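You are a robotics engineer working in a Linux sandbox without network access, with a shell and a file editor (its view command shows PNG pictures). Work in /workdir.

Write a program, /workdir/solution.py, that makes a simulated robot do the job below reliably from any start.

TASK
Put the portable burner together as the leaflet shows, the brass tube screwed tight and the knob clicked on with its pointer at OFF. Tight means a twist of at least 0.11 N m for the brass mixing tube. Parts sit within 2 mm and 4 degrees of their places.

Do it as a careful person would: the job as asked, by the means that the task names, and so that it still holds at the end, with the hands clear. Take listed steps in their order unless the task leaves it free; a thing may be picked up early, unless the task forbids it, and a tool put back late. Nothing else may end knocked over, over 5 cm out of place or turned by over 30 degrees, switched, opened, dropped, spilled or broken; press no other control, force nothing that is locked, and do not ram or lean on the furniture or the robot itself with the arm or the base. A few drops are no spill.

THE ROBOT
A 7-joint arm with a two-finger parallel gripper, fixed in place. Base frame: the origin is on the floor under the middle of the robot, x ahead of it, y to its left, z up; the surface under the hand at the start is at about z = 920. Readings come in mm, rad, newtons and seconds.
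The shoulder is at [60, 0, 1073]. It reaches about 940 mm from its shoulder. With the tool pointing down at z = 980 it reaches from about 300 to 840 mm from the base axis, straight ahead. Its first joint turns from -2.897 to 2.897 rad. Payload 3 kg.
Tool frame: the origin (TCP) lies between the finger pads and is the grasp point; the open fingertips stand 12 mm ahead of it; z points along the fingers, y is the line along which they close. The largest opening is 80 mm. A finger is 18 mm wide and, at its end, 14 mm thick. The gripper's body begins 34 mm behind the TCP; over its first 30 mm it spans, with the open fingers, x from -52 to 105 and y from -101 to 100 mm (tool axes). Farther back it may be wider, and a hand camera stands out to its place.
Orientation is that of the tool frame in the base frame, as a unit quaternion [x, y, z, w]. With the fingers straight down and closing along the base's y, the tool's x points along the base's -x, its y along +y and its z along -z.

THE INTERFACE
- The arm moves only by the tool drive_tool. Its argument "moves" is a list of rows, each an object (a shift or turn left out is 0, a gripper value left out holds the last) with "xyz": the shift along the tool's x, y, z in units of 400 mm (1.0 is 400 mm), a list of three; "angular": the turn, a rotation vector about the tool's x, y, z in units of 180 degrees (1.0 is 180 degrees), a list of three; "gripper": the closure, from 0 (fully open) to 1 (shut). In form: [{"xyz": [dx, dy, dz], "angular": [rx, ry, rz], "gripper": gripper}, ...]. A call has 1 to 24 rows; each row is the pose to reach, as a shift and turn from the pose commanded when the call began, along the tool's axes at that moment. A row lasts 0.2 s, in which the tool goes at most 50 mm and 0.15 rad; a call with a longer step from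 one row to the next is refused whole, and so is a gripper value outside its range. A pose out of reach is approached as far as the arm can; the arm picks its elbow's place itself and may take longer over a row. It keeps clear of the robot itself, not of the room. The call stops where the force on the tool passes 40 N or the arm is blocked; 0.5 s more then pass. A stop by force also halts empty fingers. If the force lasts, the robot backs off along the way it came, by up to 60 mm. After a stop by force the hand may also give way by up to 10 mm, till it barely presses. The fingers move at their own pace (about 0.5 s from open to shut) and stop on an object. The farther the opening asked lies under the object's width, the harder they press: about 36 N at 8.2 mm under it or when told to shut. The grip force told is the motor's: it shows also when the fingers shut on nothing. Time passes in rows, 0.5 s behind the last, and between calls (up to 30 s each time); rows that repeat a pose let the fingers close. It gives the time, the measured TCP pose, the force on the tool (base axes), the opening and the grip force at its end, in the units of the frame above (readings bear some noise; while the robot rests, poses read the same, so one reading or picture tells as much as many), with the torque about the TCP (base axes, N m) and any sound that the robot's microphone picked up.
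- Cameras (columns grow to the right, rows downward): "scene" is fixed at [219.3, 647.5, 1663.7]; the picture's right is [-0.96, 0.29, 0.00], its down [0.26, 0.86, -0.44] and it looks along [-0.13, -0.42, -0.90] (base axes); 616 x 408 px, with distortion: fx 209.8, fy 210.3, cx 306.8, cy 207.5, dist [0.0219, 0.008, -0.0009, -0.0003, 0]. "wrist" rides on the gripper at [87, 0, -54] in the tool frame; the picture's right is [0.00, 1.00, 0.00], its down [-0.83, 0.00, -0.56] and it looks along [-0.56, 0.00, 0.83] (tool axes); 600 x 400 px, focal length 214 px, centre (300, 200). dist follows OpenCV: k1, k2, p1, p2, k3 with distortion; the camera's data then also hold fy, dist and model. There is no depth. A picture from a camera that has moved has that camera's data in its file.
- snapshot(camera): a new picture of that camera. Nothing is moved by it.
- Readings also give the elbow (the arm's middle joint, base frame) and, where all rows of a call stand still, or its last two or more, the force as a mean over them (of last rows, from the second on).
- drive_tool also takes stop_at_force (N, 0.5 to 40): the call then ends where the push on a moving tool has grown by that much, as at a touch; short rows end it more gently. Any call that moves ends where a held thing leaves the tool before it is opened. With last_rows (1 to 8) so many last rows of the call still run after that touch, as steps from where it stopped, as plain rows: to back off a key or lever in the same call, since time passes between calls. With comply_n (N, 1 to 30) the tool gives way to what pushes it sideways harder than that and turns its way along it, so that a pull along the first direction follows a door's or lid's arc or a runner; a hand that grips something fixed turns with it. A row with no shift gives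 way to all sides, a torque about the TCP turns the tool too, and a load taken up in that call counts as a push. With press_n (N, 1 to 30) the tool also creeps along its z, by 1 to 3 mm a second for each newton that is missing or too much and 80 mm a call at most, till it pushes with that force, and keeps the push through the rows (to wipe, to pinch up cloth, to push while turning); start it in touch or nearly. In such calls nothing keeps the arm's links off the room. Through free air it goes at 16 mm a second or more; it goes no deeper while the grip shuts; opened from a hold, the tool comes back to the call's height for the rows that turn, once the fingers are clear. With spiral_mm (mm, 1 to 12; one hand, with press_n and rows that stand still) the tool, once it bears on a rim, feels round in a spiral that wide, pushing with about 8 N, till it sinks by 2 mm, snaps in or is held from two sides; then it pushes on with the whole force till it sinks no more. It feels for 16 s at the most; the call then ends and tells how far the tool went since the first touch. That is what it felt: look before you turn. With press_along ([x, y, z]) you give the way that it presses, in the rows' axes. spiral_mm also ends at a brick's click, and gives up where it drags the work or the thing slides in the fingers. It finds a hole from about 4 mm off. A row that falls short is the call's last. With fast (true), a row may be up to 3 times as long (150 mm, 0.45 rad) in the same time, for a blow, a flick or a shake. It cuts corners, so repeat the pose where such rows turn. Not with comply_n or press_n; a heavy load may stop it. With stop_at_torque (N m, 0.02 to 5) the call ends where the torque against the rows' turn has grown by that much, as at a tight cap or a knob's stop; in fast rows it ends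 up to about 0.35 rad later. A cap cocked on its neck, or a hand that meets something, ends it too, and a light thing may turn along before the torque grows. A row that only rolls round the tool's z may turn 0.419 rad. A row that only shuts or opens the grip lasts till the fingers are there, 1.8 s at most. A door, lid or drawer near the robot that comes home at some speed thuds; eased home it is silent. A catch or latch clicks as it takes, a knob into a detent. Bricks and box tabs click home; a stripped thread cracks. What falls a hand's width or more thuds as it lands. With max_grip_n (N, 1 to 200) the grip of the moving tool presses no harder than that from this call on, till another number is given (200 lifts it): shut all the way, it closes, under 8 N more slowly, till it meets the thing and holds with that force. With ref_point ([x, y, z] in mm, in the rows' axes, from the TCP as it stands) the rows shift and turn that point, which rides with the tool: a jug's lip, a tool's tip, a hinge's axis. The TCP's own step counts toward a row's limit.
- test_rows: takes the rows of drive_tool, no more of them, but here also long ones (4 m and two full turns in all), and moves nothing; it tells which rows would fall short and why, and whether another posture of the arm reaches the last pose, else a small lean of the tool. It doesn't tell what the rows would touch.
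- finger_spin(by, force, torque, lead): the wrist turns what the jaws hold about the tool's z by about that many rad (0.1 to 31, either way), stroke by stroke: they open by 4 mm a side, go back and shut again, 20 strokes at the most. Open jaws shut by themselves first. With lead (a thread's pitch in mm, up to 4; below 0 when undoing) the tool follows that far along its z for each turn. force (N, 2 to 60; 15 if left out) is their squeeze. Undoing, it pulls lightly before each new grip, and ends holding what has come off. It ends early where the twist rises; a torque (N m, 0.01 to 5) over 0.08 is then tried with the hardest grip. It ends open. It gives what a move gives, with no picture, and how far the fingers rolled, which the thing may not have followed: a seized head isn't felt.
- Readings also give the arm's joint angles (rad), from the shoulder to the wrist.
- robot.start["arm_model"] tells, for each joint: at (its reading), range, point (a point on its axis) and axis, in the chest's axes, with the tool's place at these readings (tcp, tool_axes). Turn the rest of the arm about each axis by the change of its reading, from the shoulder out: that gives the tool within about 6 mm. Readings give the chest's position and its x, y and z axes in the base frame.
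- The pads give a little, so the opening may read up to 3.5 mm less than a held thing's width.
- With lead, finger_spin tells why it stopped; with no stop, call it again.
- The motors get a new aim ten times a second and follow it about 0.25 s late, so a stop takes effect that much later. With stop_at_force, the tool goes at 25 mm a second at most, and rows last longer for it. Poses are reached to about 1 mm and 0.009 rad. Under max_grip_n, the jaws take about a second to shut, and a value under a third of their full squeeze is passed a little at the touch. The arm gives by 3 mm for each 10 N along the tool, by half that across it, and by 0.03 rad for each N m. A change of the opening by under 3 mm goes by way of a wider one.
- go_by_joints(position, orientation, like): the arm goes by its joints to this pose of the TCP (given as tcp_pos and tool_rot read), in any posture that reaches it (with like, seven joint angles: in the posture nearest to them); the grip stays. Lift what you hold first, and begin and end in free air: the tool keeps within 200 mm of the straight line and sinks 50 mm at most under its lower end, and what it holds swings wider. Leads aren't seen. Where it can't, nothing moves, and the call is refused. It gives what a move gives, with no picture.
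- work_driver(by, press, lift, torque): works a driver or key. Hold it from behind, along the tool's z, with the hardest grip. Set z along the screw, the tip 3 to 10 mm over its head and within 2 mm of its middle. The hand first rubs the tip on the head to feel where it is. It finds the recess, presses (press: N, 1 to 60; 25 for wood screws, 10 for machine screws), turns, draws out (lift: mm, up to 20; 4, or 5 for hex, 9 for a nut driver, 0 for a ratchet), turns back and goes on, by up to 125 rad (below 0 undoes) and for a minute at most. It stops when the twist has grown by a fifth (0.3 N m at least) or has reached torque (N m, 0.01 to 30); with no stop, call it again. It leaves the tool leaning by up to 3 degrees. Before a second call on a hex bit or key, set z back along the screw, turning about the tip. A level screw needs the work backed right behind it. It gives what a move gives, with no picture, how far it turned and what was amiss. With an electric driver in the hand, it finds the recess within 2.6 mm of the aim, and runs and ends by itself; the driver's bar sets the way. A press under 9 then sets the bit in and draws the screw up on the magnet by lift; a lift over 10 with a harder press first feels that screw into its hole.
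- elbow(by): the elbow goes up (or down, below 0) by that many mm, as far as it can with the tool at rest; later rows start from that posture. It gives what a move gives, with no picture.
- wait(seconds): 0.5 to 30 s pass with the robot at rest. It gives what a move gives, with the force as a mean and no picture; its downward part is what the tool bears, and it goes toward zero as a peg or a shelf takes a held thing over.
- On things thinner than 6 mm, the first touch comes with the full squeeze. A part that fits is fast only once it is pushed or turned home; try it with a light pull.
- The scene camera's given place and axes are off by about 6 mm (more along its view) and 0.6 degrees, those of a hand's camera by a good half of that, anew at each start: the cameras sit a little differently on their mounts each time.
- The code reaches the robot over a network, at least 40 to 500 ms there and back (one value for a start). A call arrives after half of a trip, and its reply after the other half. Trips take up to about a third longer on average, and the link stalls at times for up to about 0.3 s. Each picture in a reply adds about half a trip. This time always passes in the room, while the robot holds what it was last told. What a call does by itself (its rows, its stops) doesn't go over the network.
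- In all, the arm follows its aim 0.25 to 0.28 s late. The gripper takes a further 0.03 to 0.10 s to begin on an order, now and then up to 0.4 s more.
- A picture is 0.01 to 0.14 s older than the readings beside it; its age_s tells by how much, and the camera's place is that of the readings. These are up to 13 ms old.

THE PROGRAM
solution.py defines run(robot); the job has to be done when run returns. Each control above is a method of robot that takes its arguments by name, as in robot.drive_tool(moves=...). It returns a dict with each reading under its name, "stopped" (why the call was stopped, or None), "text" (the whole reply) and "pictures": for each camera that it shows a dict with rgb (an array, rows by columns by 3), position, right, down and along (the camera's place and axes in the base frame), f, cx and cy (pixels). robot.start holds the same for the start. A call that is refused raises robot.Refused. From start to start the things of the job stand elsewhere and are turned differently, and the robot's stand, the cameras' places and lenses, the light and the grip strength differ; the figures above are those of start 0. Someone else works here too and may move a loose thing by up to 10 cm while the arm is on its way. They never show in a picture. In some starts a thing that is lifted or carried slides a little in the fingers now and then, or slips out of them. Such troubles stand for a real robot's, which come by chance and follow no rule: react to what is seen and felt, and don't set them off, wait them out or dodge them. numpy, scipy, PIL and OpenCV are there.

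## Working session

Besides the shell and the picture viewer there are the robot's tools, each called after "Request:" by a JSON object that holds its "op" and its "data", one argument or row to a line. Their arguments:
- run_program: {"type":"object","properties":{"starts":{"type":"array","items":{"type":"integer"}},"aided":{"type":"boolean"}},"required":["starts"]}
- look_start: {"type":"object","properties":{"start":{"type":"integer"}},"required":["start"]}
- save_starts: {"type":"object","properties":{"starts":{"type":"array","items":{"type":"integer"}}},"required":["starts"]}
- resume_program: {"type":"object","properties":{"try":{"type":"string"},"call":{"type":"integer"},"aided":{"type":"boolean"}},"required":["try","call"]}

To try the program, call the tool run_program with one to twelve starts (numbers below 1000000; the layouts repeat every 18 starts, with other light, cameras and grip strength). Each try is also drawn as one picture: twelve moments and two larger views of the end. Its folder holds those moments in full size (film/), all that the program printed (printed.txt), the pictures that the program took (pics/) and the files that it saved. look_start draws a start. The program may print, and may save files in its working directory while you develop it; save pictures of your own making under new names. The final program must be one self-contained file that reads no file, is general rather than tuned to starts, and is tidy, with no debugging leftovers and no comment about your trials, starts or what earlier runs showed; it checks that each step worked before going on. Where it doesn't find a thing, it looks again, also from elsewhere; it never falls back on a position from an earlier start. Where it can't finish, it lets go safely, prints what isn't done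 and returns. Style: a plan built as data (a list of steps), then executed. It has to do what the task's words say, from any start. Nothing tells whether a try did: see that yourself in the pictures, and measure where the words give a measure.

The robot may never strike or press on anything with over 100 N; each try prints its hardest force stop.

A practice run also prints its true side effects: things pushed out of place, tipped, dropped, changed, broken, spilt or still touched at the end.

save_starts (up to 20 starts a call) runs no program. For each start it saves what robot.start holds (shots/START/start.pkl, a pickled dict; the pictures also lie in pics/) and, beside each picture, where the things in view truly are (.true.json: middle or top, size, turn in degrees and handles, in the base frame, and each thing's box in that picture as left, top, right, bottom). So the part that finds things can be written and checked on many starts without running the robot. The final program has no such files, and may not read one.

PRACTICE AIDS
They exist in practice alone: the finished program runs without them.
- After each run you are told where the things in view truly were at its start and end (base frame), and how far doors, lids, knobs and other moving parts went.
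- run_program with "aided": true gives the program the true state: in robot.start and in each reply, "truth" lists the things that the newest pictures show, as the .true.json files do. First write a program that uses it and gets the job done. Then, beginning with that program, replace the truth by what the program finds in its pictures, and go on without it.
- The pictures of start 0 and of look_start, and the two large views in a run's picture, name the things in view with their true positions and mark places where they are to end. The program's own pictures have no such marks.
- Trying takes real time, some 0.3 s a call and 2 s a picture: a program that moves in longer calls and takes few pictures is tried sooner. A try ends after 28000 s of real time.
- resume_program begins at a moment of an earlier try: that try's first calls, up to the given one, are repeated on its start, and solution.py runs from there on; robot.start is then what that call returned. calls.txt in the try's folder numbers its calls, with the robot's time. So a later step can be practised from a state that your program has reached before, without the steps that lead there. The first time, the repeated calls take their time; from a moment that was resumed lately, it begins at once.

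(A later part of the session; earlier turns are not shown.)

```bash
cd /workdir && cat dev/log.py dev/lib.py dev/t_absent.py dev/t_slide.py dev/t_end.py dev/x_lay.py; ls dev
```

```text
# ---- development layer
import pickle as _pk, time as _time, traceback as _tb, sys as _sys
np.set_printoptions(suppress=True, linewidth=250, precision=1)
_F = open('log.txt', 'w', buffering=1)
_S = {'n': 0, 'job': None, 'truth': None}
_SKIP = ('clock', 'tcp_pos', 'tool_rot', 'wrist_force', 'moment', 'finger_gap', 'grip_force', 'joint', 'elbow', 'chest', 'mean force')
def _log(*a): print(*a, file=_F)
def _who():
    f = _sys._getframe(2); out = []
    while f and len(out) < 3:
        if f.f_code.co_name not in ('go', 'move', 'drive', 'w', '<listcomp>', '<genexpr>', 'lift', 'call', 'ask', 'look') and not f.f_code.co_name.startswith('_'): out.append(f.f_code.co_name)
        f = f.f_back
    return '<'.join(out[:2])
def _d(T): return f"{T[:3,3]} r{turn_of(T)}"
def _true(t):
    T = flat(*t['centre'][:2], t['foot_top_z'][0], t['yaw']); n = t['name']
    if 'case' in n: T = T @ pose((0, 19, 58))
    if 'wok' in n and t['tilt'] < 20: T = T @ pose((22.3, 0, 0))
    if 'knob' in n: T = T @ flat(0, 0, 0, 90)
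    return T
def _near(thing, T):
    c = [t for t in _S['truth'] or [] if t['name'] == thing.kind.name or 'case' in t['name'] and thing.kind is CASE]
    if not c: return ''
    t = min(c, key=lambda t: apart(_true(t), T))
    return f" TRUE-me {(_true(t) - T)[:3,3]} yaw {wrap(yaw_of(_true(t)) - yaw_of(T)):.0f} tilt {t['tilt']}"
class _Robot:
    def __init__(s, r): s.r = r; s.start = r.start; s.Refused = r.Refused
    def __getattr__(s, name):
        def w(**k):
            rep = getattr(s.r, name)(**k); _S['n'] += 1
            if name == 'snapshot':
                _S['truth'] = rep.get('truth'); j = _S['job']; pic = dict(rep['pictures'][k['camera']]); pic['rgb'] = cv2.imencode('.png', np.asarray(pic['rgb']))[1]
                th = j.scene.things
                _pk.dump({'pic': pic, 'mount': j.arm.mount, 'gap': j.arm.gap, 'off': np.mean(j.arm.offsets + [np.zeros(3)], 0), 'keys': list(rep), 'truth': rep.get('truth'),
                          'things': [(t.place if not t.leads or t is j.case else None, th.index(t.on) if isinstance(t.on, Thing) else None if t.on is None else 'arm') for t in th]}, open(f"snap_{_S['n']:03d}_{_who().replace('<', '-')}.pkl", 'wb'))
                _log(f"{_S['n']:3d} look {_who()}")
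                seen = _S.setdefault('seen', {})
                for i, t in enumerate(rep.get('truth') or []):
                    if 'wok' in t['name'] and t['tilt'] < 20: continue
                    old = seen.get(t['name']); seen[t['name']] = t
                    if old and not (j.held and j.held.kind.name == t['name']) and (np.linalg.norm(np.subtract(old['centre'], t['centre'])) > 4 or abs(old['tilt'] - t['tilt']) > 4): _log('    MOVED', t['name'], old['centre'], '->', t['centre'], 'yaw', old['yaw'], t['yaw'], 'tilt', t['tilt'])
            else:
                _pk.dump((name, k, {a: b for a, b in rep.items() if a not in ('pictures', 'truth')}), _D)
                o = {a: b for a, b in k.items() if a not in ('moves', 'press_along')}
                _log(f"{_S['n']:3d} {rep['clock']:6.1f} {name[:6]} {_who()} n{len(k.get('moves', []))} {o or ''} p={np.array(rep['tcp_pos'])} F={np.array(rep['wrist_force'])} gap={rep['finger_gap']} q3={rep['joint angles'][2]:.1f}", ' | '.join(l[:110] for l in rep['text'].split('\n') if not l.startswith(_SKIP)))
            return rep
        return w
def _wrap(cls, name, after):
    old = getattr(cls, name)
    def w(s, *a, **k):
        r = old(s, *a, **k); after(s, r, *a, **k); return r
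    setattr(cls, name, w)
_wrap(Scene, 'judge', lambda s, r, thing, views, T, *a: _log(f"    judge {thing.kind.name} {r.pose[:2,3]} moved {apart(r.pose, T):.1f} share {r.share:.2f}/{r.count}{_near(thing, r.pose)}") if 'search' not in _who() else None)
_wrap(Scene, 'search', lambda s, r, thing, *a, **k: _log(f"    search {thing.kind.name} {r}" + (f" {thing.pose[:2,3]}{_near(thing, thing.pose)}" if r else '')))
_wrap(Scene, 'search_fallen', lambda s, r, thing, *a: _log(f"    FALLEN {thing.kind.name} {r} tilts {len(a[2])} " + (f"{_d(thing.pose)}{_near(thing, thing.pose)}" if r else '') + f" cpu {_time.process_time():.0f}"))
_wrap(Scene, 'inspect', lambda s, r, thing, views: _log(f"    SEATED {thing.kind.name} {_d(inv(thing.pose) @ r.pose)} share {r.share:.2f}/{r.count} views {len(views)}{_near(thing, thing.pose)} cpu {_time.process_time():.0f}"))
def _bf(*a, **k):
    r = _bf0(*a, **k); _S['fit'] = r; _S['starts'] = len(a[2]); return r
_bf0, best_fit = best_fit, _bf
def _hold(s, r, *a):
    if not s.hold.shows and not a: return
    f = _S.get('fit') if s.hold.shows else None
    _log(f"    hold {s.held.place[:3,3]} lean {(s.held.place[:2,2]*57.3)}" + (f" fit {f.share:.2f}/{f.count}/{_S['starts']}" if f else '') + _near(s.held, s.held.pose))
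_wrap(Job, 'check_hold', _hold)
_D = open('drives.pkl', 'wb', buffering=0)
_wrap(Job, 'miss', lambda s, r, seat: _log(f"    miss {r} turn {turn_of(s.held.pose @ inv(seat.pose))}"))
_wrap(Job, 'approach', lambda s, r, *a: _log(f"    grasp cost {r[0].cost:.1f} lean {180 - tilt_of(r[0].tool()):.0f} wrist {wrist_turn(r[0].tool()):.0f} width {r[0].hold.width} {'stop' if r[0].seat.on is None else ''} cpu {_time.process_time():.0f}"))
_wrap(Job, '__init__', lambda s, r, *a: _S.update(job=s))
_wrap(Setback, '__init__', lambda s, r, *a: _log('SETBACK', a))
_wrap(Stuck, '__init__', lambda s, r, *a: _log('STUCK', a))
_fp = Job.fit_part
def _fit_part(s, step): _log('=====', step.part.name); return _fp(s, step)
Job.fit_part = _fit_part
_run = run
def run(robot):
    try: _run(_Robot(robot))
    except Exception: _log(_tb.format_exc()); print(_tb.format_exc()[-600:])
import glob,pickle,sys
for f in sorted(glob.glob('/workdir/src/*.py')): exec(compile(open(f).read(),f,'exec'))
from PIL import Image
from scipy.optimize import least_squares
LOG=[]
def trace(*a): LOG.append(a)
np.set_printoptions(suppress=True,linewidth=200,precision=2)
def load(f): return pickle.load(open(f,'rb'))
def overlay(view,items,scale=4,pad=25,others=(),box=None,gamma=1.3):
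    """items: (shape,T)"""
    os_=[]
    for k,(shape,T) in enumerate(items):
        o=Outline(view,shape,T,list(others)+[b for j,b in enumerate(items) if j!=k])
        if len(o.points): o.search(T,2); os_.append((o,view.pixels(apply(T,o.points)),o.misses(T)))
    if box is None:
        if os_:
            P=np.concatenate([p for o,p,m in os_]); box=np.r_[np.maximum(P.min(0)-pad,0),P.max(0)+pad].astype(int)
        else: box=(0,0,600,400)
    im=view.rgb[box[1]:box[3],box[0]:box[2]]; im=(255*(im/255)**(1/gamma)).astype('u1')
    if scale>20: scale=scale/max(im.shape[:2])
    im=cv2.resize(im,None,fx=scale,fy=scale,interpolation=cv2.INTER_CUBIC)
    for o,p,m in os_:
        for q,w,e in zip(p,o.weight,m):
            c=(0,255,0) if w>.15 and abs(e)<.9 else (255,0,0)
            cv2.circle(im,tuple(((q-box[:2]+.5)*scale-.5).round().astype(int).tolist()),1,c,-1)
    return im
def save(ims,out='/workdir/v/a.png',cols=2):
    h=max(i.shape[0] for i in ims); w=max(i.shape[1] for i in ims)
    W=np.zeros((h*((len(ims)+cols-1)//cols),w*cols,3),'u1')
    for k,i in enumerate(ims): W[(k//cols)*h:(k//cols)*h+i.shape[0],(k%cols)*w:(k%cols)*w+i.shape[1]]=i
    Image.fromarray(W).save(out)
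def snaps(run): return {'_'.join(f.split('/')[-1].split('_')[2:])[:-4]:load(f) for f in sorted(glob.glob(f'/workdir/runs/{run}*/snap*.pkl'))}
def dimfit(views,make,d0,T,slack,others=(),mount_slack=np.zeros(6),dslack=1.0,iters=4):
    """fit dims too (dev only). make(d)->shape with the same topology"""
    d=np.array(d0,float); slack=np.r_[slack,mount_slack]; free=slack>0; x=np.zeros(free.sum()); dslack=np.broadcast_to(dslack,len(d))
    def unpack(x):
        full=np.zeros(12); full[free]=x*slack[free]; return T@pose(full[:3],full[3:6]),pose(full[6:9],full[9:])
    for it in range(iters):
        reach=(5,3,2,2,2,2,2)[it]
        body,mount=unpack(x); os_=[]; D=[]
        for v in views:
            old=v.camera; v.camera=old@mount
            o=Outline(v,make(d),body,others); 
            if len(o.points):
                o.search(body,reach)
                # derivative of points wrt dims by nearest edge points
                def pts(dd):
                    P=[]
                    for s in make(dd): P.append(apply(s.at,s.edges(apply(inv(body@s.at),v.eye),2.0)[0]))
                    return np.concatenate(P)
                from scipy.spatial import cKDTree
                G=[]
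                for k in range(len(d)):
                    e=np.eye(len(d))[k]*1e-4; P=pts(d+e); dist,i=cKDTree(P).query(o.points); g=(P[i]-o.points)/1e-4; g[dist>1e-3]=0; G.append(g)
                os_.append(o); D.append(np.array(G))
            v.camera=old
        P0=[o.points.copy() for o in os_]
        def res(y):
            body,mount=unpack(y[:len(x)]); out=[]
            for o,G,P in zip(os_,D,P0):
                o.points=P+np.einsum('k,kij->ij',y[len(x):],G); out.append(o.misses(body,o.view.camera@mount)*np.sqrt(o.weight))
            return np.concatenate(out+[y[:len(x)]*.5,(d+y[len(x):]-d0)/dslack*.5])
        r=least_squares(res,np.r_[x,0*d],loss='cauchy',f_scale=reach/5)
        x=r.x[:len(x)]; d=d+r.x[len(x):]
    body,mount=unpack(x)
    print('dims',d,'pos',body[:3,3],'yaw %.2f tilt %.2f'%(yaw_of(body),tilt_of(body)),'mount',mount[:3,3],turn_of(mount),'med',np.median(abs(r.fun)).round(3),len(r.fun))
    return d,body,mount
def lsn(run): return sorted(glob.glob(f'/workdir/runs/{run}*/snap*.pkl'))
def vw(f):
    d=load(f); return mkview(d) if d['pic']['rgb'].shape[1]==600 else View(d['pic'])
TC1 = flat(457.56, 33.4, 978, -91.63)
def desc(T): return f"{T[:3,3]} yaw={yaw_of(T):.1f} zax={T[:2,2]*57.3}"
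import json,time
def layout(s):
    """merged truth of layout s%18"""
    th=[]
    L=[json.load(open(f'/workdir/shots/{s%18}/pics/000_{c}.true.json'))['things'] for c in ('scene','wrist')]+[load(f)['truth'] for f in glob.glob(f'/workdir/runs/01[34]_start{18+s%18}/snap*')]
    for l in L:
        for t in l:
            if not any(t['name']==u['name'] and np.linalg.norm(np.subtract(t['centre'],u['centre']))<5 for u in th): th.append(t)
    out={}
    for t in th:
        T=flat(*t['centre'][:2],t['foot_top_z'][0],t['yaw']); n=t['name']
        if 'case' in n: T=T@pose((0,19,58))
        if 'wok' in n: T=T@pose((22.3,0,0)); out.setdefault('wok',[]).append(T); continue
        if 'knob' in n: T=T@flat(0,0,0,90)
        out[n]=T
    return out
def survey(s): return {f.split('_')[-1][:-4]:vw(f) for f in sorted(glob.glob(f'/workdir/runs/01[34]_start{s}/snap*'))}
def csurvey(s):
    V=survey(s); C,M=load('/workdir/dev/cal.pkl')[s]
    for v in V.values(): v.camera=v.given@M
    return V,C
NAMES={'brass mixing tube':TUBE,'drip ring':DRIP_RING,'large burner crown':LARGE_CROWN,'cap ring':CAP_RING,'small burner crown':SMALL_CROWN,'small burner cap':SMALL_CAP,'gas knob':KNOB}
def ld(f):
    d=load(f); d['pic']['rgb']=cv2.imdecode(d['pic']['rgb'],1); d['view']=mkview(d) if d['pic']['rgb'].shape[1]==600 else None
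    S=Scene(); arm=type('A',(),{})(); arm.pose=d['view'].tool if d['view'] else None
    for t,(p,on) in zip(S.things,d['things']): t.place=p; t.on=None if on is None else arm if on=='arm' else S.things[on]
    d['scene']=S; d['arm']=arm; return d
def sn(run,n): return ld(glob.glob(f'/workdir/runs/{run}*/snap_{n:03d}_*')[0])

def mkview(d):
    off=d.get('off',np.zeros(3)); return View(d['pic'],d['mount'],given_pose(d['pic'])@inv(shifted(CAMERA_ON_TOOL,off*(abs(off)>0.8))),d['gap'])
def true_pose(t):
    T = flat(*t['centre'][:2], t['foot_top_z'][0], t['yaw']); n = t['name']
    if 'case' in n: T = T @ pose((0, 19, 58))
    if 'wok' in n and t['tilt'] < 20: T = T @ pose((22.3, 0, 0))
    if 'knob' in n: T = T @ flat(0, 0, 0, 90)
    return T
def held_of(d): return next((t for t in d['scene'].things if t.on is d['arm']),None)
def truth_of(d,t,T=None):
    c=[u for u in d['truth'] or [] if u['name']==t.kind.name]
    return min(c,key=lambda u:np.linalg.norm((true_pose(u)-(t.pose if T is None else T))[:3,3])) if c else None
exec(open('/workdir/dev/lib.py').read())
def lost(self, thing, T, views):
    out=0
    for other in self.things:
        if other is not thing and other.known and apart(other.pose, T) < 130 and other.kind not in (WALL,HOB,LEAFLET):
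            bare, hidden = (fit(views, other.kind.shape, other.pose, [1,1,0,0,0,0], self.bodies(thing, other) + extra, (2,2)).evidence for extra in ([], [(thing.kind.shape,T)]))
            out += bare - hidden
    return out
ORDER=[TUBE,DRIP_RING,LARGE_CROWN,CAP_RING,SMALL_CROWN,SMALL_CAP]
def job(f):
    d=ld(f); S=d['scene']; v=d['view']
    if v is None or not d['truth']: return []
    on=[k for k in ORDER if S.of(k)[0].on is S.case]
    if not on or any(t.on is S.case for t in S.of(WOK_FINGER)) or '024_start8' in f or '024_start4' in f: return []
    out=[]; k=ORDER.index(on[-1])
    for present,kind in ((1,ORDER[k]),(0,ORDER[k+1] if k<5 else None)):
        if kind is None: continue
        t=S.of(kind)[0]
        if not present: t.put(S.case.pose@PLAN[k+1].seat,S.case)
        r=S.inspect(t,[v]); l=lost(S,t,r.pose,[v]); out.append((f[14:35],kind.name,present,r.share,r.count,l,r.evidence-l))
    return out
from multiprocessing import Pool
fs=sorted(f for r in ('020','024') for f in glob.glob(f'/workdir/runs/{r}*/snap*') if 'fit_part-advance' in f)
with Pool(2) as p: R=[r for o in p.map(job,fs,4) for r in o]
for k in ORDER:
  for pr in (1,0):
    A=np.array([r[3:] for r in R if r[1]==k.name and r[2]==pr])
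    if len(A): print(k.name,pr,len(A),*[np.percentile(A[:,c],(0,10,50,90,100)).round(2 if c==0 else 0).tolist() for c in range(4)])
exec(open('/workdir/dev/lib.py').read())
def job(f):
    raw=load(f)
    if not raw['truth']: return None
    d=ld(f); S=d['scene']; h=held_of(d); v=d['view']
    if v is None or h is None or h.kind in (DRIP_RING,LARGE_CROWN,CAP_RING) or not 0.6<d['gap']: return None
    if h.kind is WOK_FINGER and d['gap']>12: return None
    u=truth_of(d,h)
    if u is None or apart(true_pose(u),h.pose)>5 or u['tilt']>4: return None
    z=true_pose(u)[2,3]; out=[]; others=S.bodies(h)
    for dz in (0,6):
        T=shifted(h.pose,(0,0,dz))
        if h.kind is KNOB: T=turn_to_pointer([v],T)
        fits=[fit([v],h.kind.shape,shifted(T,(0,0,-k)),[.3,.3,3,0,0,0],others,(4,3,2,2)) for k in (0,4,8,12)]
        r=max(fits,key=lambda r:r.evidence)
        out+=[r.pose[2,3]-z,r.share,r.count]
    return (f[14:35],h.kind.name,h.pose[2,3]-z,*out)
from multiprocessing import Pool
fs=sorted(f for r in ('020','022','024') for f in glob.glob(f'/workdir/runs/{r}*/snap*') if 'bring_over' in f)
with Pool(2) as p: R=[r for r in p.map(job,fs,4) if r]
for name in sorted({r[1] for r in R}):
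    A=np.array([r[2:] for r in R if r[1]==name]); print(name,len(A)); print(np.percentile(A,(0,5,50,95,100),axis=0))
for r in R:
    if max(abs(r[3]),abs(r[6]))>2 and 'wok' not in r[1]: print(r[0],r[1],np.array(r[2:]).round(1).tolist())
exec(open('/workdir/dev/lib.py').read())
def ribbing(views,T,r,z0):
    out=0
    for view in views:
        ways=bearing_in(T,view.camera)+np.arange(-45,46,2)
        light=view.colours(view.pixels(apply(T,r*heading(ways)+np.arange(z0,z0+5)[:,None,None]*(0,0,1)))).mean((0,2))
        out+=np.std(ndimage.gaussian_filter1d(np.log(light+10),1.5,order=2,mode='nearest')[4:-4])
    return out*1000
for kind,r in ((TUBE,11),(SMALL_CROWN,17)):
    A=[]
    for f in sorted(glob.glob('/workdir/runs/024*/snap*pick_up-*'))+sorted(glob.glob('/workdir/runs/024*/snap*bring_over*')):
        raw=load(f); i=9 if kind is TUBE else 8
        d=ld(f); t=d['scene'].of(kind)[0]; v=d['view']
        if t.place is None or not t.known or apart(v.tool,t.pose)>15 or t.on is d['scene'].case: continue
        u=truth_of(d,t)
        if u and u['tilt']<3: A.append([ribbing([v],true_pose(u),r,z) for z in (1,5,9,13,17,21)])
    print(kind.name,len(A)); print(np.percentile(A,(10,50,90),axis=0))
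S=sn('024_start3',128)['scene']; t=S.of(SMALL_CROWN)[0]; t.lose()
for ns,c in (((126,),(688,149)),((126,128),(688,149)),((141,143),(684,129)),((153,155,157),(523,262)),((153,155,157,159),(523,262))):
    V=[sn('024_start3',n)['view'] for n in ns]
    W=[]
    for yaw in range(0,360,20): W.append(flat(c[0]+2,c[1]-1,920,yaw)@pose((0,14,17),(90,0,0)))
    W.append(flat(c[0]+2,c[1]-1,920))
    F=[fit(V,SMALL_CROWN.shape,T,[3,3,0,0,0,10],S.bodies(t),(5,3,2,2),frame=flat(*apply(T,(0,0,14)))) for T in W]
    b=max(F,key=lambda f:f.evidence); print(ns,'upright',round(F[-1].share,2),F[-1].count,'best',round(b.share,2),b.count,b.pose[:3,2],apply(b.pose,(0,0,14)),'low/high',ribbing(V,b.pose,17,2),ribbing(V,b.pose,17,22))

_fp2 = Job.fit_part
_laid = []
def _carry(s, things, target):
    for _ in range(3):
        seat = s.pick_up(things, target); things = [s.held]; s.put_aside(seat)
        if np.allclose(seat.pose, target.pose, atol=0.01): break
    return things[0]
def _fit_part2(s, step):
    if step.part is WOK_FINGER and step not in _laid and len(_laid) < 3:
        _laid.append(step); _log('===== LAY', len(_laid))
        rng = np.random.default_rng(int(abs(s.case.pose[1, 3]) * 10) + len(_laid))
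        things = [t for t in s.scene.of(WOK_FINGER) if t.on is s.scene.rest]
        lying = [t for t in s.stops(things[0]) if tilt_of(t.pose) > 45]
        targets = lying
        if len(_laid) == 1:
            targets = [Thing(WOK_FINGER, s.case.pose @ flat(x, -118, 0) @ w) for x in (-72, 72) for w in WOK_FINGER.ways_to_lie(30)[12:]]
            R = Relief(s.scene.bodies()); targets = [t for t in targets if R.room(apply(t.pose, rim_points(WOK_FINGER.shape, 5)) + (0, 0, 3)).min() > 0] or lying
        for k in rng.permutation(len(targets)):
            try: s.easiest(things, targets[k])
            except Setback: continue
            thing = _carry(s, things, targets[k]); break
        if len(_laid) == 3:
            holds = WOK_FINGER.holds; WOK_FINGER.holds = holds[3:]; _log('===== ARM HOLD')
            try:
                for k in rng.permutation(len(lying)):
                    if choose_grasp(s.scene, thing, lying[k]).cost < 24: _carry(s, [thing], lying[k]); break
            finally: WOK_FINGER.holds = holds
        thing.lose([flat(*(thing.pose[:3, 3] + rng.normal(0, 30, 3)))])
    return _fp2(s, step)
Job.fit_part = _fit_part2
ba.py
base.py
cal.pkl
dbg.py
drops.py
e1.py
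e10.py
e11.py
e12.py
e13.py
e14.py
e15.py
e16.py
e17.py
e18.py
e19.py
e2.py
e20.py
e21.py
e3.py
e30.py
e31.py
e32.py
e4.py
e5.py
e6.py
e7.py
e8.py
e9.py
knobhand.pkl
l.sh
lean41.pkl
lib.py
log.py
m.sh
meas.py
mk.sh
mkresume.py
mont.py
ortho.py
scene18.pkl
scene19.pkl
scene20.pkl
scene21.pkl
scene22.pkl
scene23.pkl
scene24.pkl
scene25.pkl
scene26.pkl
scene27.pkl
scene28.pkl
scene29.pkl
scene30.pkl
scene31.pkl
scene32.pkl
scene33.pkl
scene34.pkl
scene35.pkl
t_absent.py
t_end.py
t_fallen.py
t_find.py
t_hover.py
t_knob.py
t_knob2.py
t_knob3.py
t_lean.py
t_lying.py
t_plan.py
t_seat.py
t_seat2.py
t_slide.py
t_wokhold.py
x_knob.py
x_lay.py
x_resume.py
```

```bash
cd /workdir && cp -r src src_024 && cat dev/e32.py dev/t_fallen.py dev/t_plan.py; cat src/10_solids.py | sed -n 1,120p; ls runs/024_start8 | head -80 | tr '\n' ' '
```

```text
exec(open('/workdir/dev/lib.py').read())
fs=[f for f in lsn('024_start41') if 'find' in f][:3]; D=[ld(f) for f in fs]; V=[d['view'] for d in D]; S=D[0]['scene']
t=[t for t in S.of(WOK_FINGER) if t.place is None][0]; others=S.bodies(t); rim=rim_points(WOK_FINGER.shape,8)
best=[]
for tilt in (51,-51):
  for ax in range(0,360,30):
    for dy in (-15,0,15):
      T=pose((730,-225,950))@pose(turn=tilt*heading(ax))@flat(0,0,0,83+dy)@pose((22,0,-42))
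      r=fit(V,WOK_FINGER.shape,T,[6,6,4,10,10,10],others,(8,6,4,3,2,2)); best.append(r)
best.sort(key=lambda r:-r.evidence)
R=Relief(others)
for r in best[:4]: print(round(r.share,2),r.count,r.pose[:3,3],'normal',r.pose[:3,1],'up',r.pose[:3,2],'fall',R.fall(apply(r.pose,rim)))
b=best[0]; pickle.dump(b.pose,open('/workdir/dev/lean41.pkl','wb'))
print('rest',S.rest.pose[:3,3],inv(S.rest.pose)@b.pose)
save([overlay(v,[(WOK_FINGER.shape,b.pose)],scale=450,pad=40,others=others) for v in V],cols=3)
exec(open('/workdir/dev/lib.py').read())
def case(i):
    run,ns,kind,pick=SPECS[i]; D=[sn(run,n) for n in ns]; S=D[-1]['scene']; V=[d['view'] for d in D]
    ts=[t for t in S.of(kind) if t.place is None] or [t for t in S.of(kind) if t.on is S.case][pick:] or S.of(kind)
    t=ts[0]; t.leads=[1]; t.on=None
    place=V[0].tool@pose((0,0,0)); out=[]
    tr=[(u['centre'],u['tilt']) for u in D[0]['truth'] if u['name']==kind.name]
    for tilts in ([np.eye(4)],ASKEW):
        t0=time.process_time(); F=sorted(S.search_fallen(t,V,place,tilts),key=lambda f:-f.evidence); s=[]; seen=[]
        for f in F:
            P=apply(f.pose,rim_points(kind.shape,5)); c=(P.min(0)+P.max(0))/2
            if any(np.linalg.norm(c-o)<3 for o in seen): continue
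            seen.append(c); e=min([np.linalg.norm(c-x) for x,_ in tr],default=999)
            s.append(f"e{e:.0f} t{tilt_of(f.pose):.0f} {f.share:.2f}/{f.evidence:.0f}")
        out.append(f"[{time.process_time()-t0:.0f}s] "+', '.join(s[:3]))
    return f"{run[4:]} {ns[0]} {kind.name[-11:]}: "+' || '.join(out)
def lastlooks(run): return [int(f.split('snap_')[1][:3]) for f in lsn(run) if 'look_at' in f]
SPECS=[('020_start8',(125,131,137),CAP_RING,0),('020_start8',(127,133,139),CAP_RING,0),('020_start50',(243,249,255),WOK_FINGER,0),('020_start50',(245,251,257),WOK_FINGER,0),('020_start50',(247,253,259),WOK_FINGER,0),
 ('019_start66',(102,104,106),CAP_RING,0),('019_start66',(102,104,106),SMALL_CAP,0),('019_start66',(102,104,106),KNOB,0)]
for r in ('020_start60','020_start61','020_start64'):
    SPECS+=[(r,lastlooks(r)[-2:],k,0) for k in (SMALL_CAP,KNOB)]
SPECS+=[('020_start61',lastlooks('020_start61')[-2:],WOK_FINGER,1)]
if __name__=='__main__':
  from multiprocessing import Pool
  with Pool(2) as p:
    for r in p.imap(case,[int(a) for a in sys.argv[1:]] or range(len(SPECS))): print(r,flush=True)
exec(open('/workdir/dev/lib.py').read())
def scene(s):
    S=Scene(); L=layout(s)
    for t,(n,p) in zip(S.things,load(f'/workdir/dev/scene{s}.pkl')): t.place=p
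    S.rest.place=L['finger rest']
    return S
def job(s):
    S=scene(s); out=[]; done=[]; t0=time.process_time(); J=Job.__new__(Job); J.scene=S; J.case=S.case; J.vacated=[]; rng=np.random.default_rng(s)
    def chain(ts,seat):
        o=''
        for k in range(4):
            try: g=J.easiest(ts,seat)
            except Setback: return o+'NONE',ts[0]
            t=g.thing; o+=f"{g.cost:.0f}/{180-tilt_of(g.tool()):.0f}"+'.*+'[t.kind.holds.index(g.hold)].strip('.')
            if t.pose[2,3]<TABLE_Z+1: J.vacated.append(t.pose)
            t.put(g.seat.pose,g.seat.on); ts=[t]
            if g.seat.on: return o,t
            o+='>' if tilt_of(t.pose)>45 or t.kind is not WOK_FINGER else '^'
        return o+'LOOP',t
    for st in PLAN:
        kind=st.part; seat=Thing(kind,st.seat,S.case); ts=[t for t in S.of(kind) if t not in done]
        if kind is WOK_FINGER and FALL:
            ts=[J.easiest(ts,seat).thing]; R=Relief(S.bodies(ts[0])); W=kind.ways_to_lie(15)[24:]
            while True:
                a=rng.random(); at=a*S.rest.pose[:2,3]+(1-a)*seat.pose[:2,3]+rng.normal(0,50,2); T=flat(*at,0)@W[rng.integers(48)]; rim=rim_points(kind.shape,5)
                T=shifted(T,(0,0,-R.fall(apply(T,rim))))
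                if min(abs(T[2,3]-3.85-np.array([920,978])))<1.5 and R.room(apply(T,rim)+(0,0,3*(T[2,3]>960))).min()>0: break
            ts[0].put(T); out.append('c' if T[2,3]>960 else 't')
        o,t=chain(ts,seat); out.append(o); done.append(t); t.put(seat.pose,S.case)
    return f"{s%18:2d} "+' '.join(out)+f" {time.process_time()-t0:.0f}s"
FALL='f' in sys.argv
if __name__=='__main__':
  from multiprocessing import Pool
  with Pool(2) as p:
    for r in p.imap(job,[int(a) for a in sys.argv[1:] if a!='f'] or range(18,36)): print(r,flush=True)
# ---------------------------------------------------------------- shapes

class Spun:
    """A closed (radius, height) outline spun about z; a paint for each of its sides."""

    def __init__(self, outline, paint, at=np.eye(4)):
        self.a = np.array(outline, float)
        self.b = np.roll(self.a, -1, 0)
        self.paints = np.broadcast_to(paint, len(self.a))
        self.at = at

    def hit(self, eye, rays):
        """How far each ray goes till it meets the solid, and the paint there."""
        far = np.full((len(self.a), len(rays)), np.inf)
        for k, ((r0, z0), (r1, z1)) in enumerate(zip(self.a, self.b)):
            if z0 == z1:
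                t = (z0 - eye[2]) / rays[:, 2]
                r = np.linalg.norm(eye[:2] + t[:, None] * rays[:, :2], axis=1)
                far[k] = np.where(((r - r0) * (r - r1) <= 0) & (t > 0), t, np.inf)
            elif r0 or r1:
                slope = (r1 - r0) / (z1 - z0)
                r, dr = r0 + slope * (eye[2] - z0), slope * rays[:, 2]
                a = (rays[:, :2] ** 2).sum(1) - dr ** 2
                b = rays[:, :2] @ eye[:2] - r * dr
                root = np.sqrt(b * b - a * (eye[:2] @ eye[:2] - r * r))
                for t in ((-b - root) / a, (-b + root) / a):
                    z = eye[2] + t * rays[:, 2]
                    far[k] = np.where(((z - z0) * (z - z1) <= 0) & (t > 0) & (t < far[k]), t, far[k])
        return far.min(0), self.paints[far.argmin(0)]

    def edges(self, eye, spacing):
        """Points and directions along its rims and along its sides as the eye sees them."""
        points, along = [], []
        for (r0, z0), (r1, z1) in zip(self.a, self.b):
            if r0 > 0:
                angles = np.linspace(0, 360, int(np.clip(2 * np.pi * r0 / spacing, 16, 120)), endpoint=False)
                points.append(r0 * heading(angles) + (0, 0, z0))
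                along.append(heading(angles + 90))
            if r0 == r1 and 0 < r0 < np.hypot(*eye[:2]) and z1 - z0 > 2:
                heights = np.arange(z0 + 1, z1 - 0.5, spacing)
                for side in (-1, 1):
                    angle = np.arctan2(eye[1], eye[0]) + side * np.arccos(r0 / np.hypot(*eye[:2]))
                    points.append(r0 * heading(np.degrees(angle)) + np.outer(heights, (0, 0, 1)))
                    along.append(np.tile((0.0, 0, 1), (len(heights), 1)))
        return np.concatenate(points), np.concatenate(along)


class Plate:
    """A closed (x, z) outline, drawn out along y to the given thickness."""

    def __init__(self, outline, thick, paint, at=np.eye(4)):
        self.a = np.array(outline, float)
        self.b = np.roll(self.a, -1, 0)
        self.half, self.paint, self.at = thick / 2, paint, at

    def hit(self, eye, rays):
        far = np.full(len(rays), np.inf)
        t_face = (np.copysign(self.half, eye[1]) - eye[1]) / rays[:, 1]
        x, z = eye[0] + t_face * rays[:, 0], eye[2] + t_face * rays[:, 2]
        on_face = np.zeros(len(rays), bool)
        for (x0, z0), (x1, z1) in zip(self.a, self.b):
            on_face ^= ((z0 > z) != (z1 > z)) & (x < x0 + (z - z0) * (x1 - x0) / (z1 - z0))
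            cross = rays[:, 0] * (z1 - z0) - rays[:, 2] * (x1 - x0)
            t = ((x0 - eye[0]) * (z1 - z0) - (z0 - eye[2]) * (x1 - x0)) / cross
            s = ((x0 - eye[0]) * rays[:, 2] - (z0 - eye[2]) * rays[:, 0]) / cross
            met = (s >= 0) & (s <= 1) & (t > 0) & (t < far) & (abs(eye[1] + t * rays[:, 1]) <= self.half)
            far = np.where(met, t, far)
        far = np.where(on_face & (t_face > 0) & (t_face < far), t_face, far)
        return far, np.full(len(rays), self.paint)

    def edges(self, eye, spacing):
        lines = []
        for (x0, z0), (x1, z1) in zip(self.a, self.b):
            h = self.half
            lines += [((x0, y, z0), (x1, y, z1)) for y in (-h, h)] + [((x0, -h, z0), (x0, h, z0))]
        points, along = [np.zeros((0, 3))], [np.zeros((0, 3))]
        for start, end in np.array(lines):
            length = np.linalg.norm(end - start)
            if length > 2.5:
                n = int(np.clip(length / spacing, 1, 30))
                share = 0.5 + (np.arange(n) + 0.5 - n / 2) / n * (length - 2) / length
                points.append(start + np.outer(share, end - start))
                along.append(np.tile(unit(end - start), (n, 1)))
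        return np.concatenate(points), np.concatenate(along)


def block(x0, x1, thick, z0, z1, paint, at=np.eye(4)):
    return Plate([(x0, z0), (x1, z0), (x1, z1), (x0, z1)], thick, paint, at)


def disc(radius, z0, z1, paint, at=np.eye(4)):
    return Spun([(0, z0), (radius, z0), (radius, z1), (0, z1)], paint, at)


def moved(shape, T):
    solids = [copy(solid) for solid in shape]
    for solid in solids:
        solid.at = T @ solid.at
    return solids


def rim_points(shape, spacing):
    """Points along all edges of a shape."""
    return np.concatenate([apply(solid.at, solid.edges(np.zeros(3), spacing)[0]) for solid in shape])


def cast(eye, rays, bodies):
    """For each ray: the distance to the first thing met, its paint and its index in bodies."""
    far = np.full(len(rays), np.inf)
    paint, owner = np.full(len(rays), COUNTER), np.full(len(rays), -1)
    with np.errstate(all="ignore"):
        for k, (shape, T) in enumerate(bodies):
            for solid in shape:
                back = inv(T @ solid.at)
                t, p = solid.hit(apply(back, eye), rays @ back[:3, :3].T)
                nearer = t < far
                far[nearer], paint[nearer], owner[nearer] = t[nearer], p[nearer], k
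    return far, paint, owner


calls.txt drives.pkl film film.png log.txt pics printed.txt snap_001_sight_case-survey.pkl snap_003_calibrate-survey.pkl snap_005_calibrate-survey.pkl snap_007_calibrate-survey.pkl snap_009_calibrate-survey.pkl snap_011_survey-persist.pkl snap_013_survey-persist.pkl snap_015_survey-persist.pkl snap_017_approach-pick_up.pkl snap_019_pick_up-fit_part.pkl snap_028_bring_over-set_down.pkl snap_039_fit_part-advance.pkl snap_041_approach-pick_up.pkl snap_043_pick_up-fit_part.pkl snap_053_bring_over-set_down.pkl snap_056_check_hold-set_down.pkl snap_059_centre-fit_part.pkl snap_062_fit_part-advance.pkl snap_065_approach-pick_up.pkl snap_067_pick_up-fit_part.pkl snap_077_bring_over-set_down.pkl snap_082_check_hold-set_down.pkl snap_085_fit_part-advance.pkl snap_087_approach-pick_up.pkl snap_089_pick_up-fit_part.pkl snap_099_look_at-find.pkl snap_101_approach-pick_up.pkl snap_103_pick_up-fit_part.pkl snap_112_look_at-find.pkl snap_114_look_at-find.pkl snap_116_look_at-find.pkl snap_118_look_at-find.pkl snap_120_look_at-find.pkl snap_122_look_at-find.pkl snap_124_approach-pick_up.pkl snap_126_pick_up-fit_part.pkl snap_134_bring_over-set_down.pkl snap_139_check_hold-set_down.pkl snap_142_centre-fit_part.pkl snap_145_fit_part-advance.pkl snap_147_look_at-check_seats.pkl snap_149_look_at-check_seats.pkl snap_151_look_at-check_seats.pkl snap_153_approach-pick_up.pkl snap_155_pick_up-fit_part.pkl snap_162_bring_over-set_down.pkl snap_168_fit_part-advance.pkl snap_170_approach-pick_up.pkl snap_172_pick_up-fit_part.pkl snap_180_bring_over-set_down.pkl snap_186_fit_part-advance.pkl snap_188_approach-pick_up.pkl snap_190_pick_up-fit_part.pkl snap_200_bring_over-set_down.pkl snap_209_look_at-check_seats.pkl snap_211_approach-pick_up.pkl snap_213_pick_up-fit_part.pkl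 snap_223_bring_over-set_down.pkl snap_231_look_at-check_seats.pkl snap_233_approach-pick_up.pkl snap_235_pick_up-fit_part.pkl snap_243_bring_over-set_down.pkl snap_250_look_at-check_seats.pkl snap_252_approach-pick_up.pkl snap_254_pick_up-fit_part.pkl snap_263_bring_over-set_down.pkl snap_270_look_at-check_seats.pkl snap_272_look_at-check_seats.pkl snap_274_approach-pick_up.pkl snap_276_pick_up-fit_part.pkl snap_285_bring_over-set_down.pkl snap_293_fit_part-advance.pkl snap_296_look_at-check_seats.pkl 
```

```bash
cd /workdir && grep -n "FALLEN\|SETBACK\|MOVED\|search " runs/024_start8/log.txt | cut -c1-220 | tail -20; grep -n "look" runs/024_start8/log.txt | sed -n 18,34p; echo; grep "FALLEN\|SETBACK\|look" runs/024_start41/log.txt | cut -c1-160| sed -n '/15[0-9] look/,$p' | head -20
```

```text
27:    search gas knob True [ 425.1 -242.3] TRUE-me [-0.1  0.3  0. ] yaw -0 tilt 0
28:    search small burner cap True [ 471.3 -338.9] TRUE-me [0.7 0.9 0. ] yaw -178 tilt 0
64:    MOVED brass mixing tube [594.0, 54.0, 1037.0] -> [593.0, 55.0, 996.0] yaw -90.0 -86.0 tilt 0
153:SETBACK ('stopped in row 12: the held thing left the tool',)
157:    MOVED cap ring [465.0, 570.0, 927.0] -> [539.0, 258.0, 927.0] yaw 92.0 39.0 tilt 0
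158:    search cap ring True [539.2 258.2] TRUE-me [-0.2 -0.2  0. ] yaw 159 tilt 0
173:SETBACK ('stopped in row 6: the held thing left the tool',)
177:    MOVED cap ring [539.0, 258.0, 927.0] -> [563.0, 214.0, 951.0] yaw 39.0 40.0 tilt 38
178:    search cap ring False
181:    search cap ring False
184:    search cap ring False
187:    search cap ring False
190:    search cap ring False
193:    search cap ring False
194:    FALLEN cap ring True tilts 1 [592.1  55.  993.8] r[-0.2 -0.1  8.8] TRUE-me [-29.1 159.  -90.8] yaw 31 tilt 38 cpu 47
212:    MOVED large burner crown [592.0, 55.0, 994.0] -> [592.0, 54.0, 1040.0] yaw -25.0 -27.0 tilt 0
220:    MOVED large burner crown [592.0, 54.0, 1040.0] -> [594.0, 54.0, 996.0] yaw -27.0 -27.0 tilt 1
271:    MOVED small burner crown [590.0, 55.0, 1051.0] -> [593.0, 55.0, 1012.0] yaw 172.0 172.0 tilt 0
301:    MOVED small burner cap [594.0, 56.0, 1066.0] -> [592.0, 55.0, 1028.0] yaw -120.0 -120.0 tilt 0
465:    MOVED gas knob [472.0, 64.0, 1033.0] -> [475.0, 63.0, 991.0] yaw -94.0 -94.0 tilt 0
100: 62 look fit_part<advance
106: 65 look approach<pick_up
111: 67 look pick_up<fit_part
122: 77 look bring_over<set_down
129: 82 look check_hold<set_down
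134: 85 look fit_part<advance
139: 87 look approach<pick_up
143: 89 look pick_up<fit_part
155: 98  295.9 drive_ travel<look_at n8  p=[ 527.9  207.1 1150.1] F=[ 0.  -0.2  0.4] gap=0.0 q3=0.3 
156: 99 look look_at<find
160:101 look approach<pick_up
164:103 look pick_up<fit_part
175:111  322.1 drive_ travel<look_at n8  p=[ 541.9  100.5 1150.1] F=[-0.3 -0.4  0.5] gap=0.2 q3=0.2 
176:112 look look_at<find
179:113  325.8 drive_ travel<look_at n5  p=[ 536.7  175.7 1149.6] F=[-0.4 -0.1  0. ] gap=0.2 q3=0.3 
180:114 look look_at<find
182:115  330.9 drive_ travel<look_at n11  p=[ 544.6   95.3 1149.8] F=[0.4 0.5 0.5] gap=0.2 q3=0.1 

157 look look_at<find
158  382.0 drive_ travel<look_at n12  p=[ 679.9 -183.7 1149.9] F=[-0.3  0.1 -0.3] gap=0.0 q3=-0.0 
159 look look_at<find
160  387.6 drive_ travel<look_at n20  p=[ 680.2 -183.7 1150. ] F=[ 0.5 -0.1  0.1] gap=0.0 q3=-0.2 
161 look look_at<find
    FALLEN wok support finger False tilts 1  cpu 50
    FALLEN wok support finger False tilts 16  cpu 134
162  421.5 drive_ travel<look_at n14  p=[ 560.1   -0.6 1149.6] F=[-0.8 -0.4  0.4] gap=0.0 q3=-0.1 
163 look look_at<find
164  424.5 drive_ travel<look_at n8  p=[ 517.6 -199.8 1150.2] F=[ 0.2 -0.2  0.5] gap=0.0 q3=-0.3 
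165 look look_at<find
166  427.6 drive_ travel<look_at n7  p=[ 518.2 -360.8 1149.3] F=[-0.4  0.  -0.4] gap=0.0 q3=-0.4 
167 look look_at<find
168  431.1 drive_ travel<look_at n9  p=[ 704.5 -195.9 1149.8] F=[ 0.7 -0.1  0.2] gap=0.0 q3=-0.2 
169 look look_at<find
170  434.2 drive_ travel<look_at n8  p=[ 738.7  -14.6 1150.4] F=[ 0.8  0.4 -0.1] gap=0.0 q3=-0.1 
171 look look_at<find
172  437.8 drive_ travel<look_at n10  p=[ 550.7  200.6 1149. ] F=[-0.2 -0.5  0.1] gap=0.0 q3=0.1 
173 look look_at<find
174  441.0 drive_ travel<look_at n9  p=[ 554.2  418.2 1149.1] F=[-0.7 -0.6  0. ] gap=0.0 q3=0.3 
```

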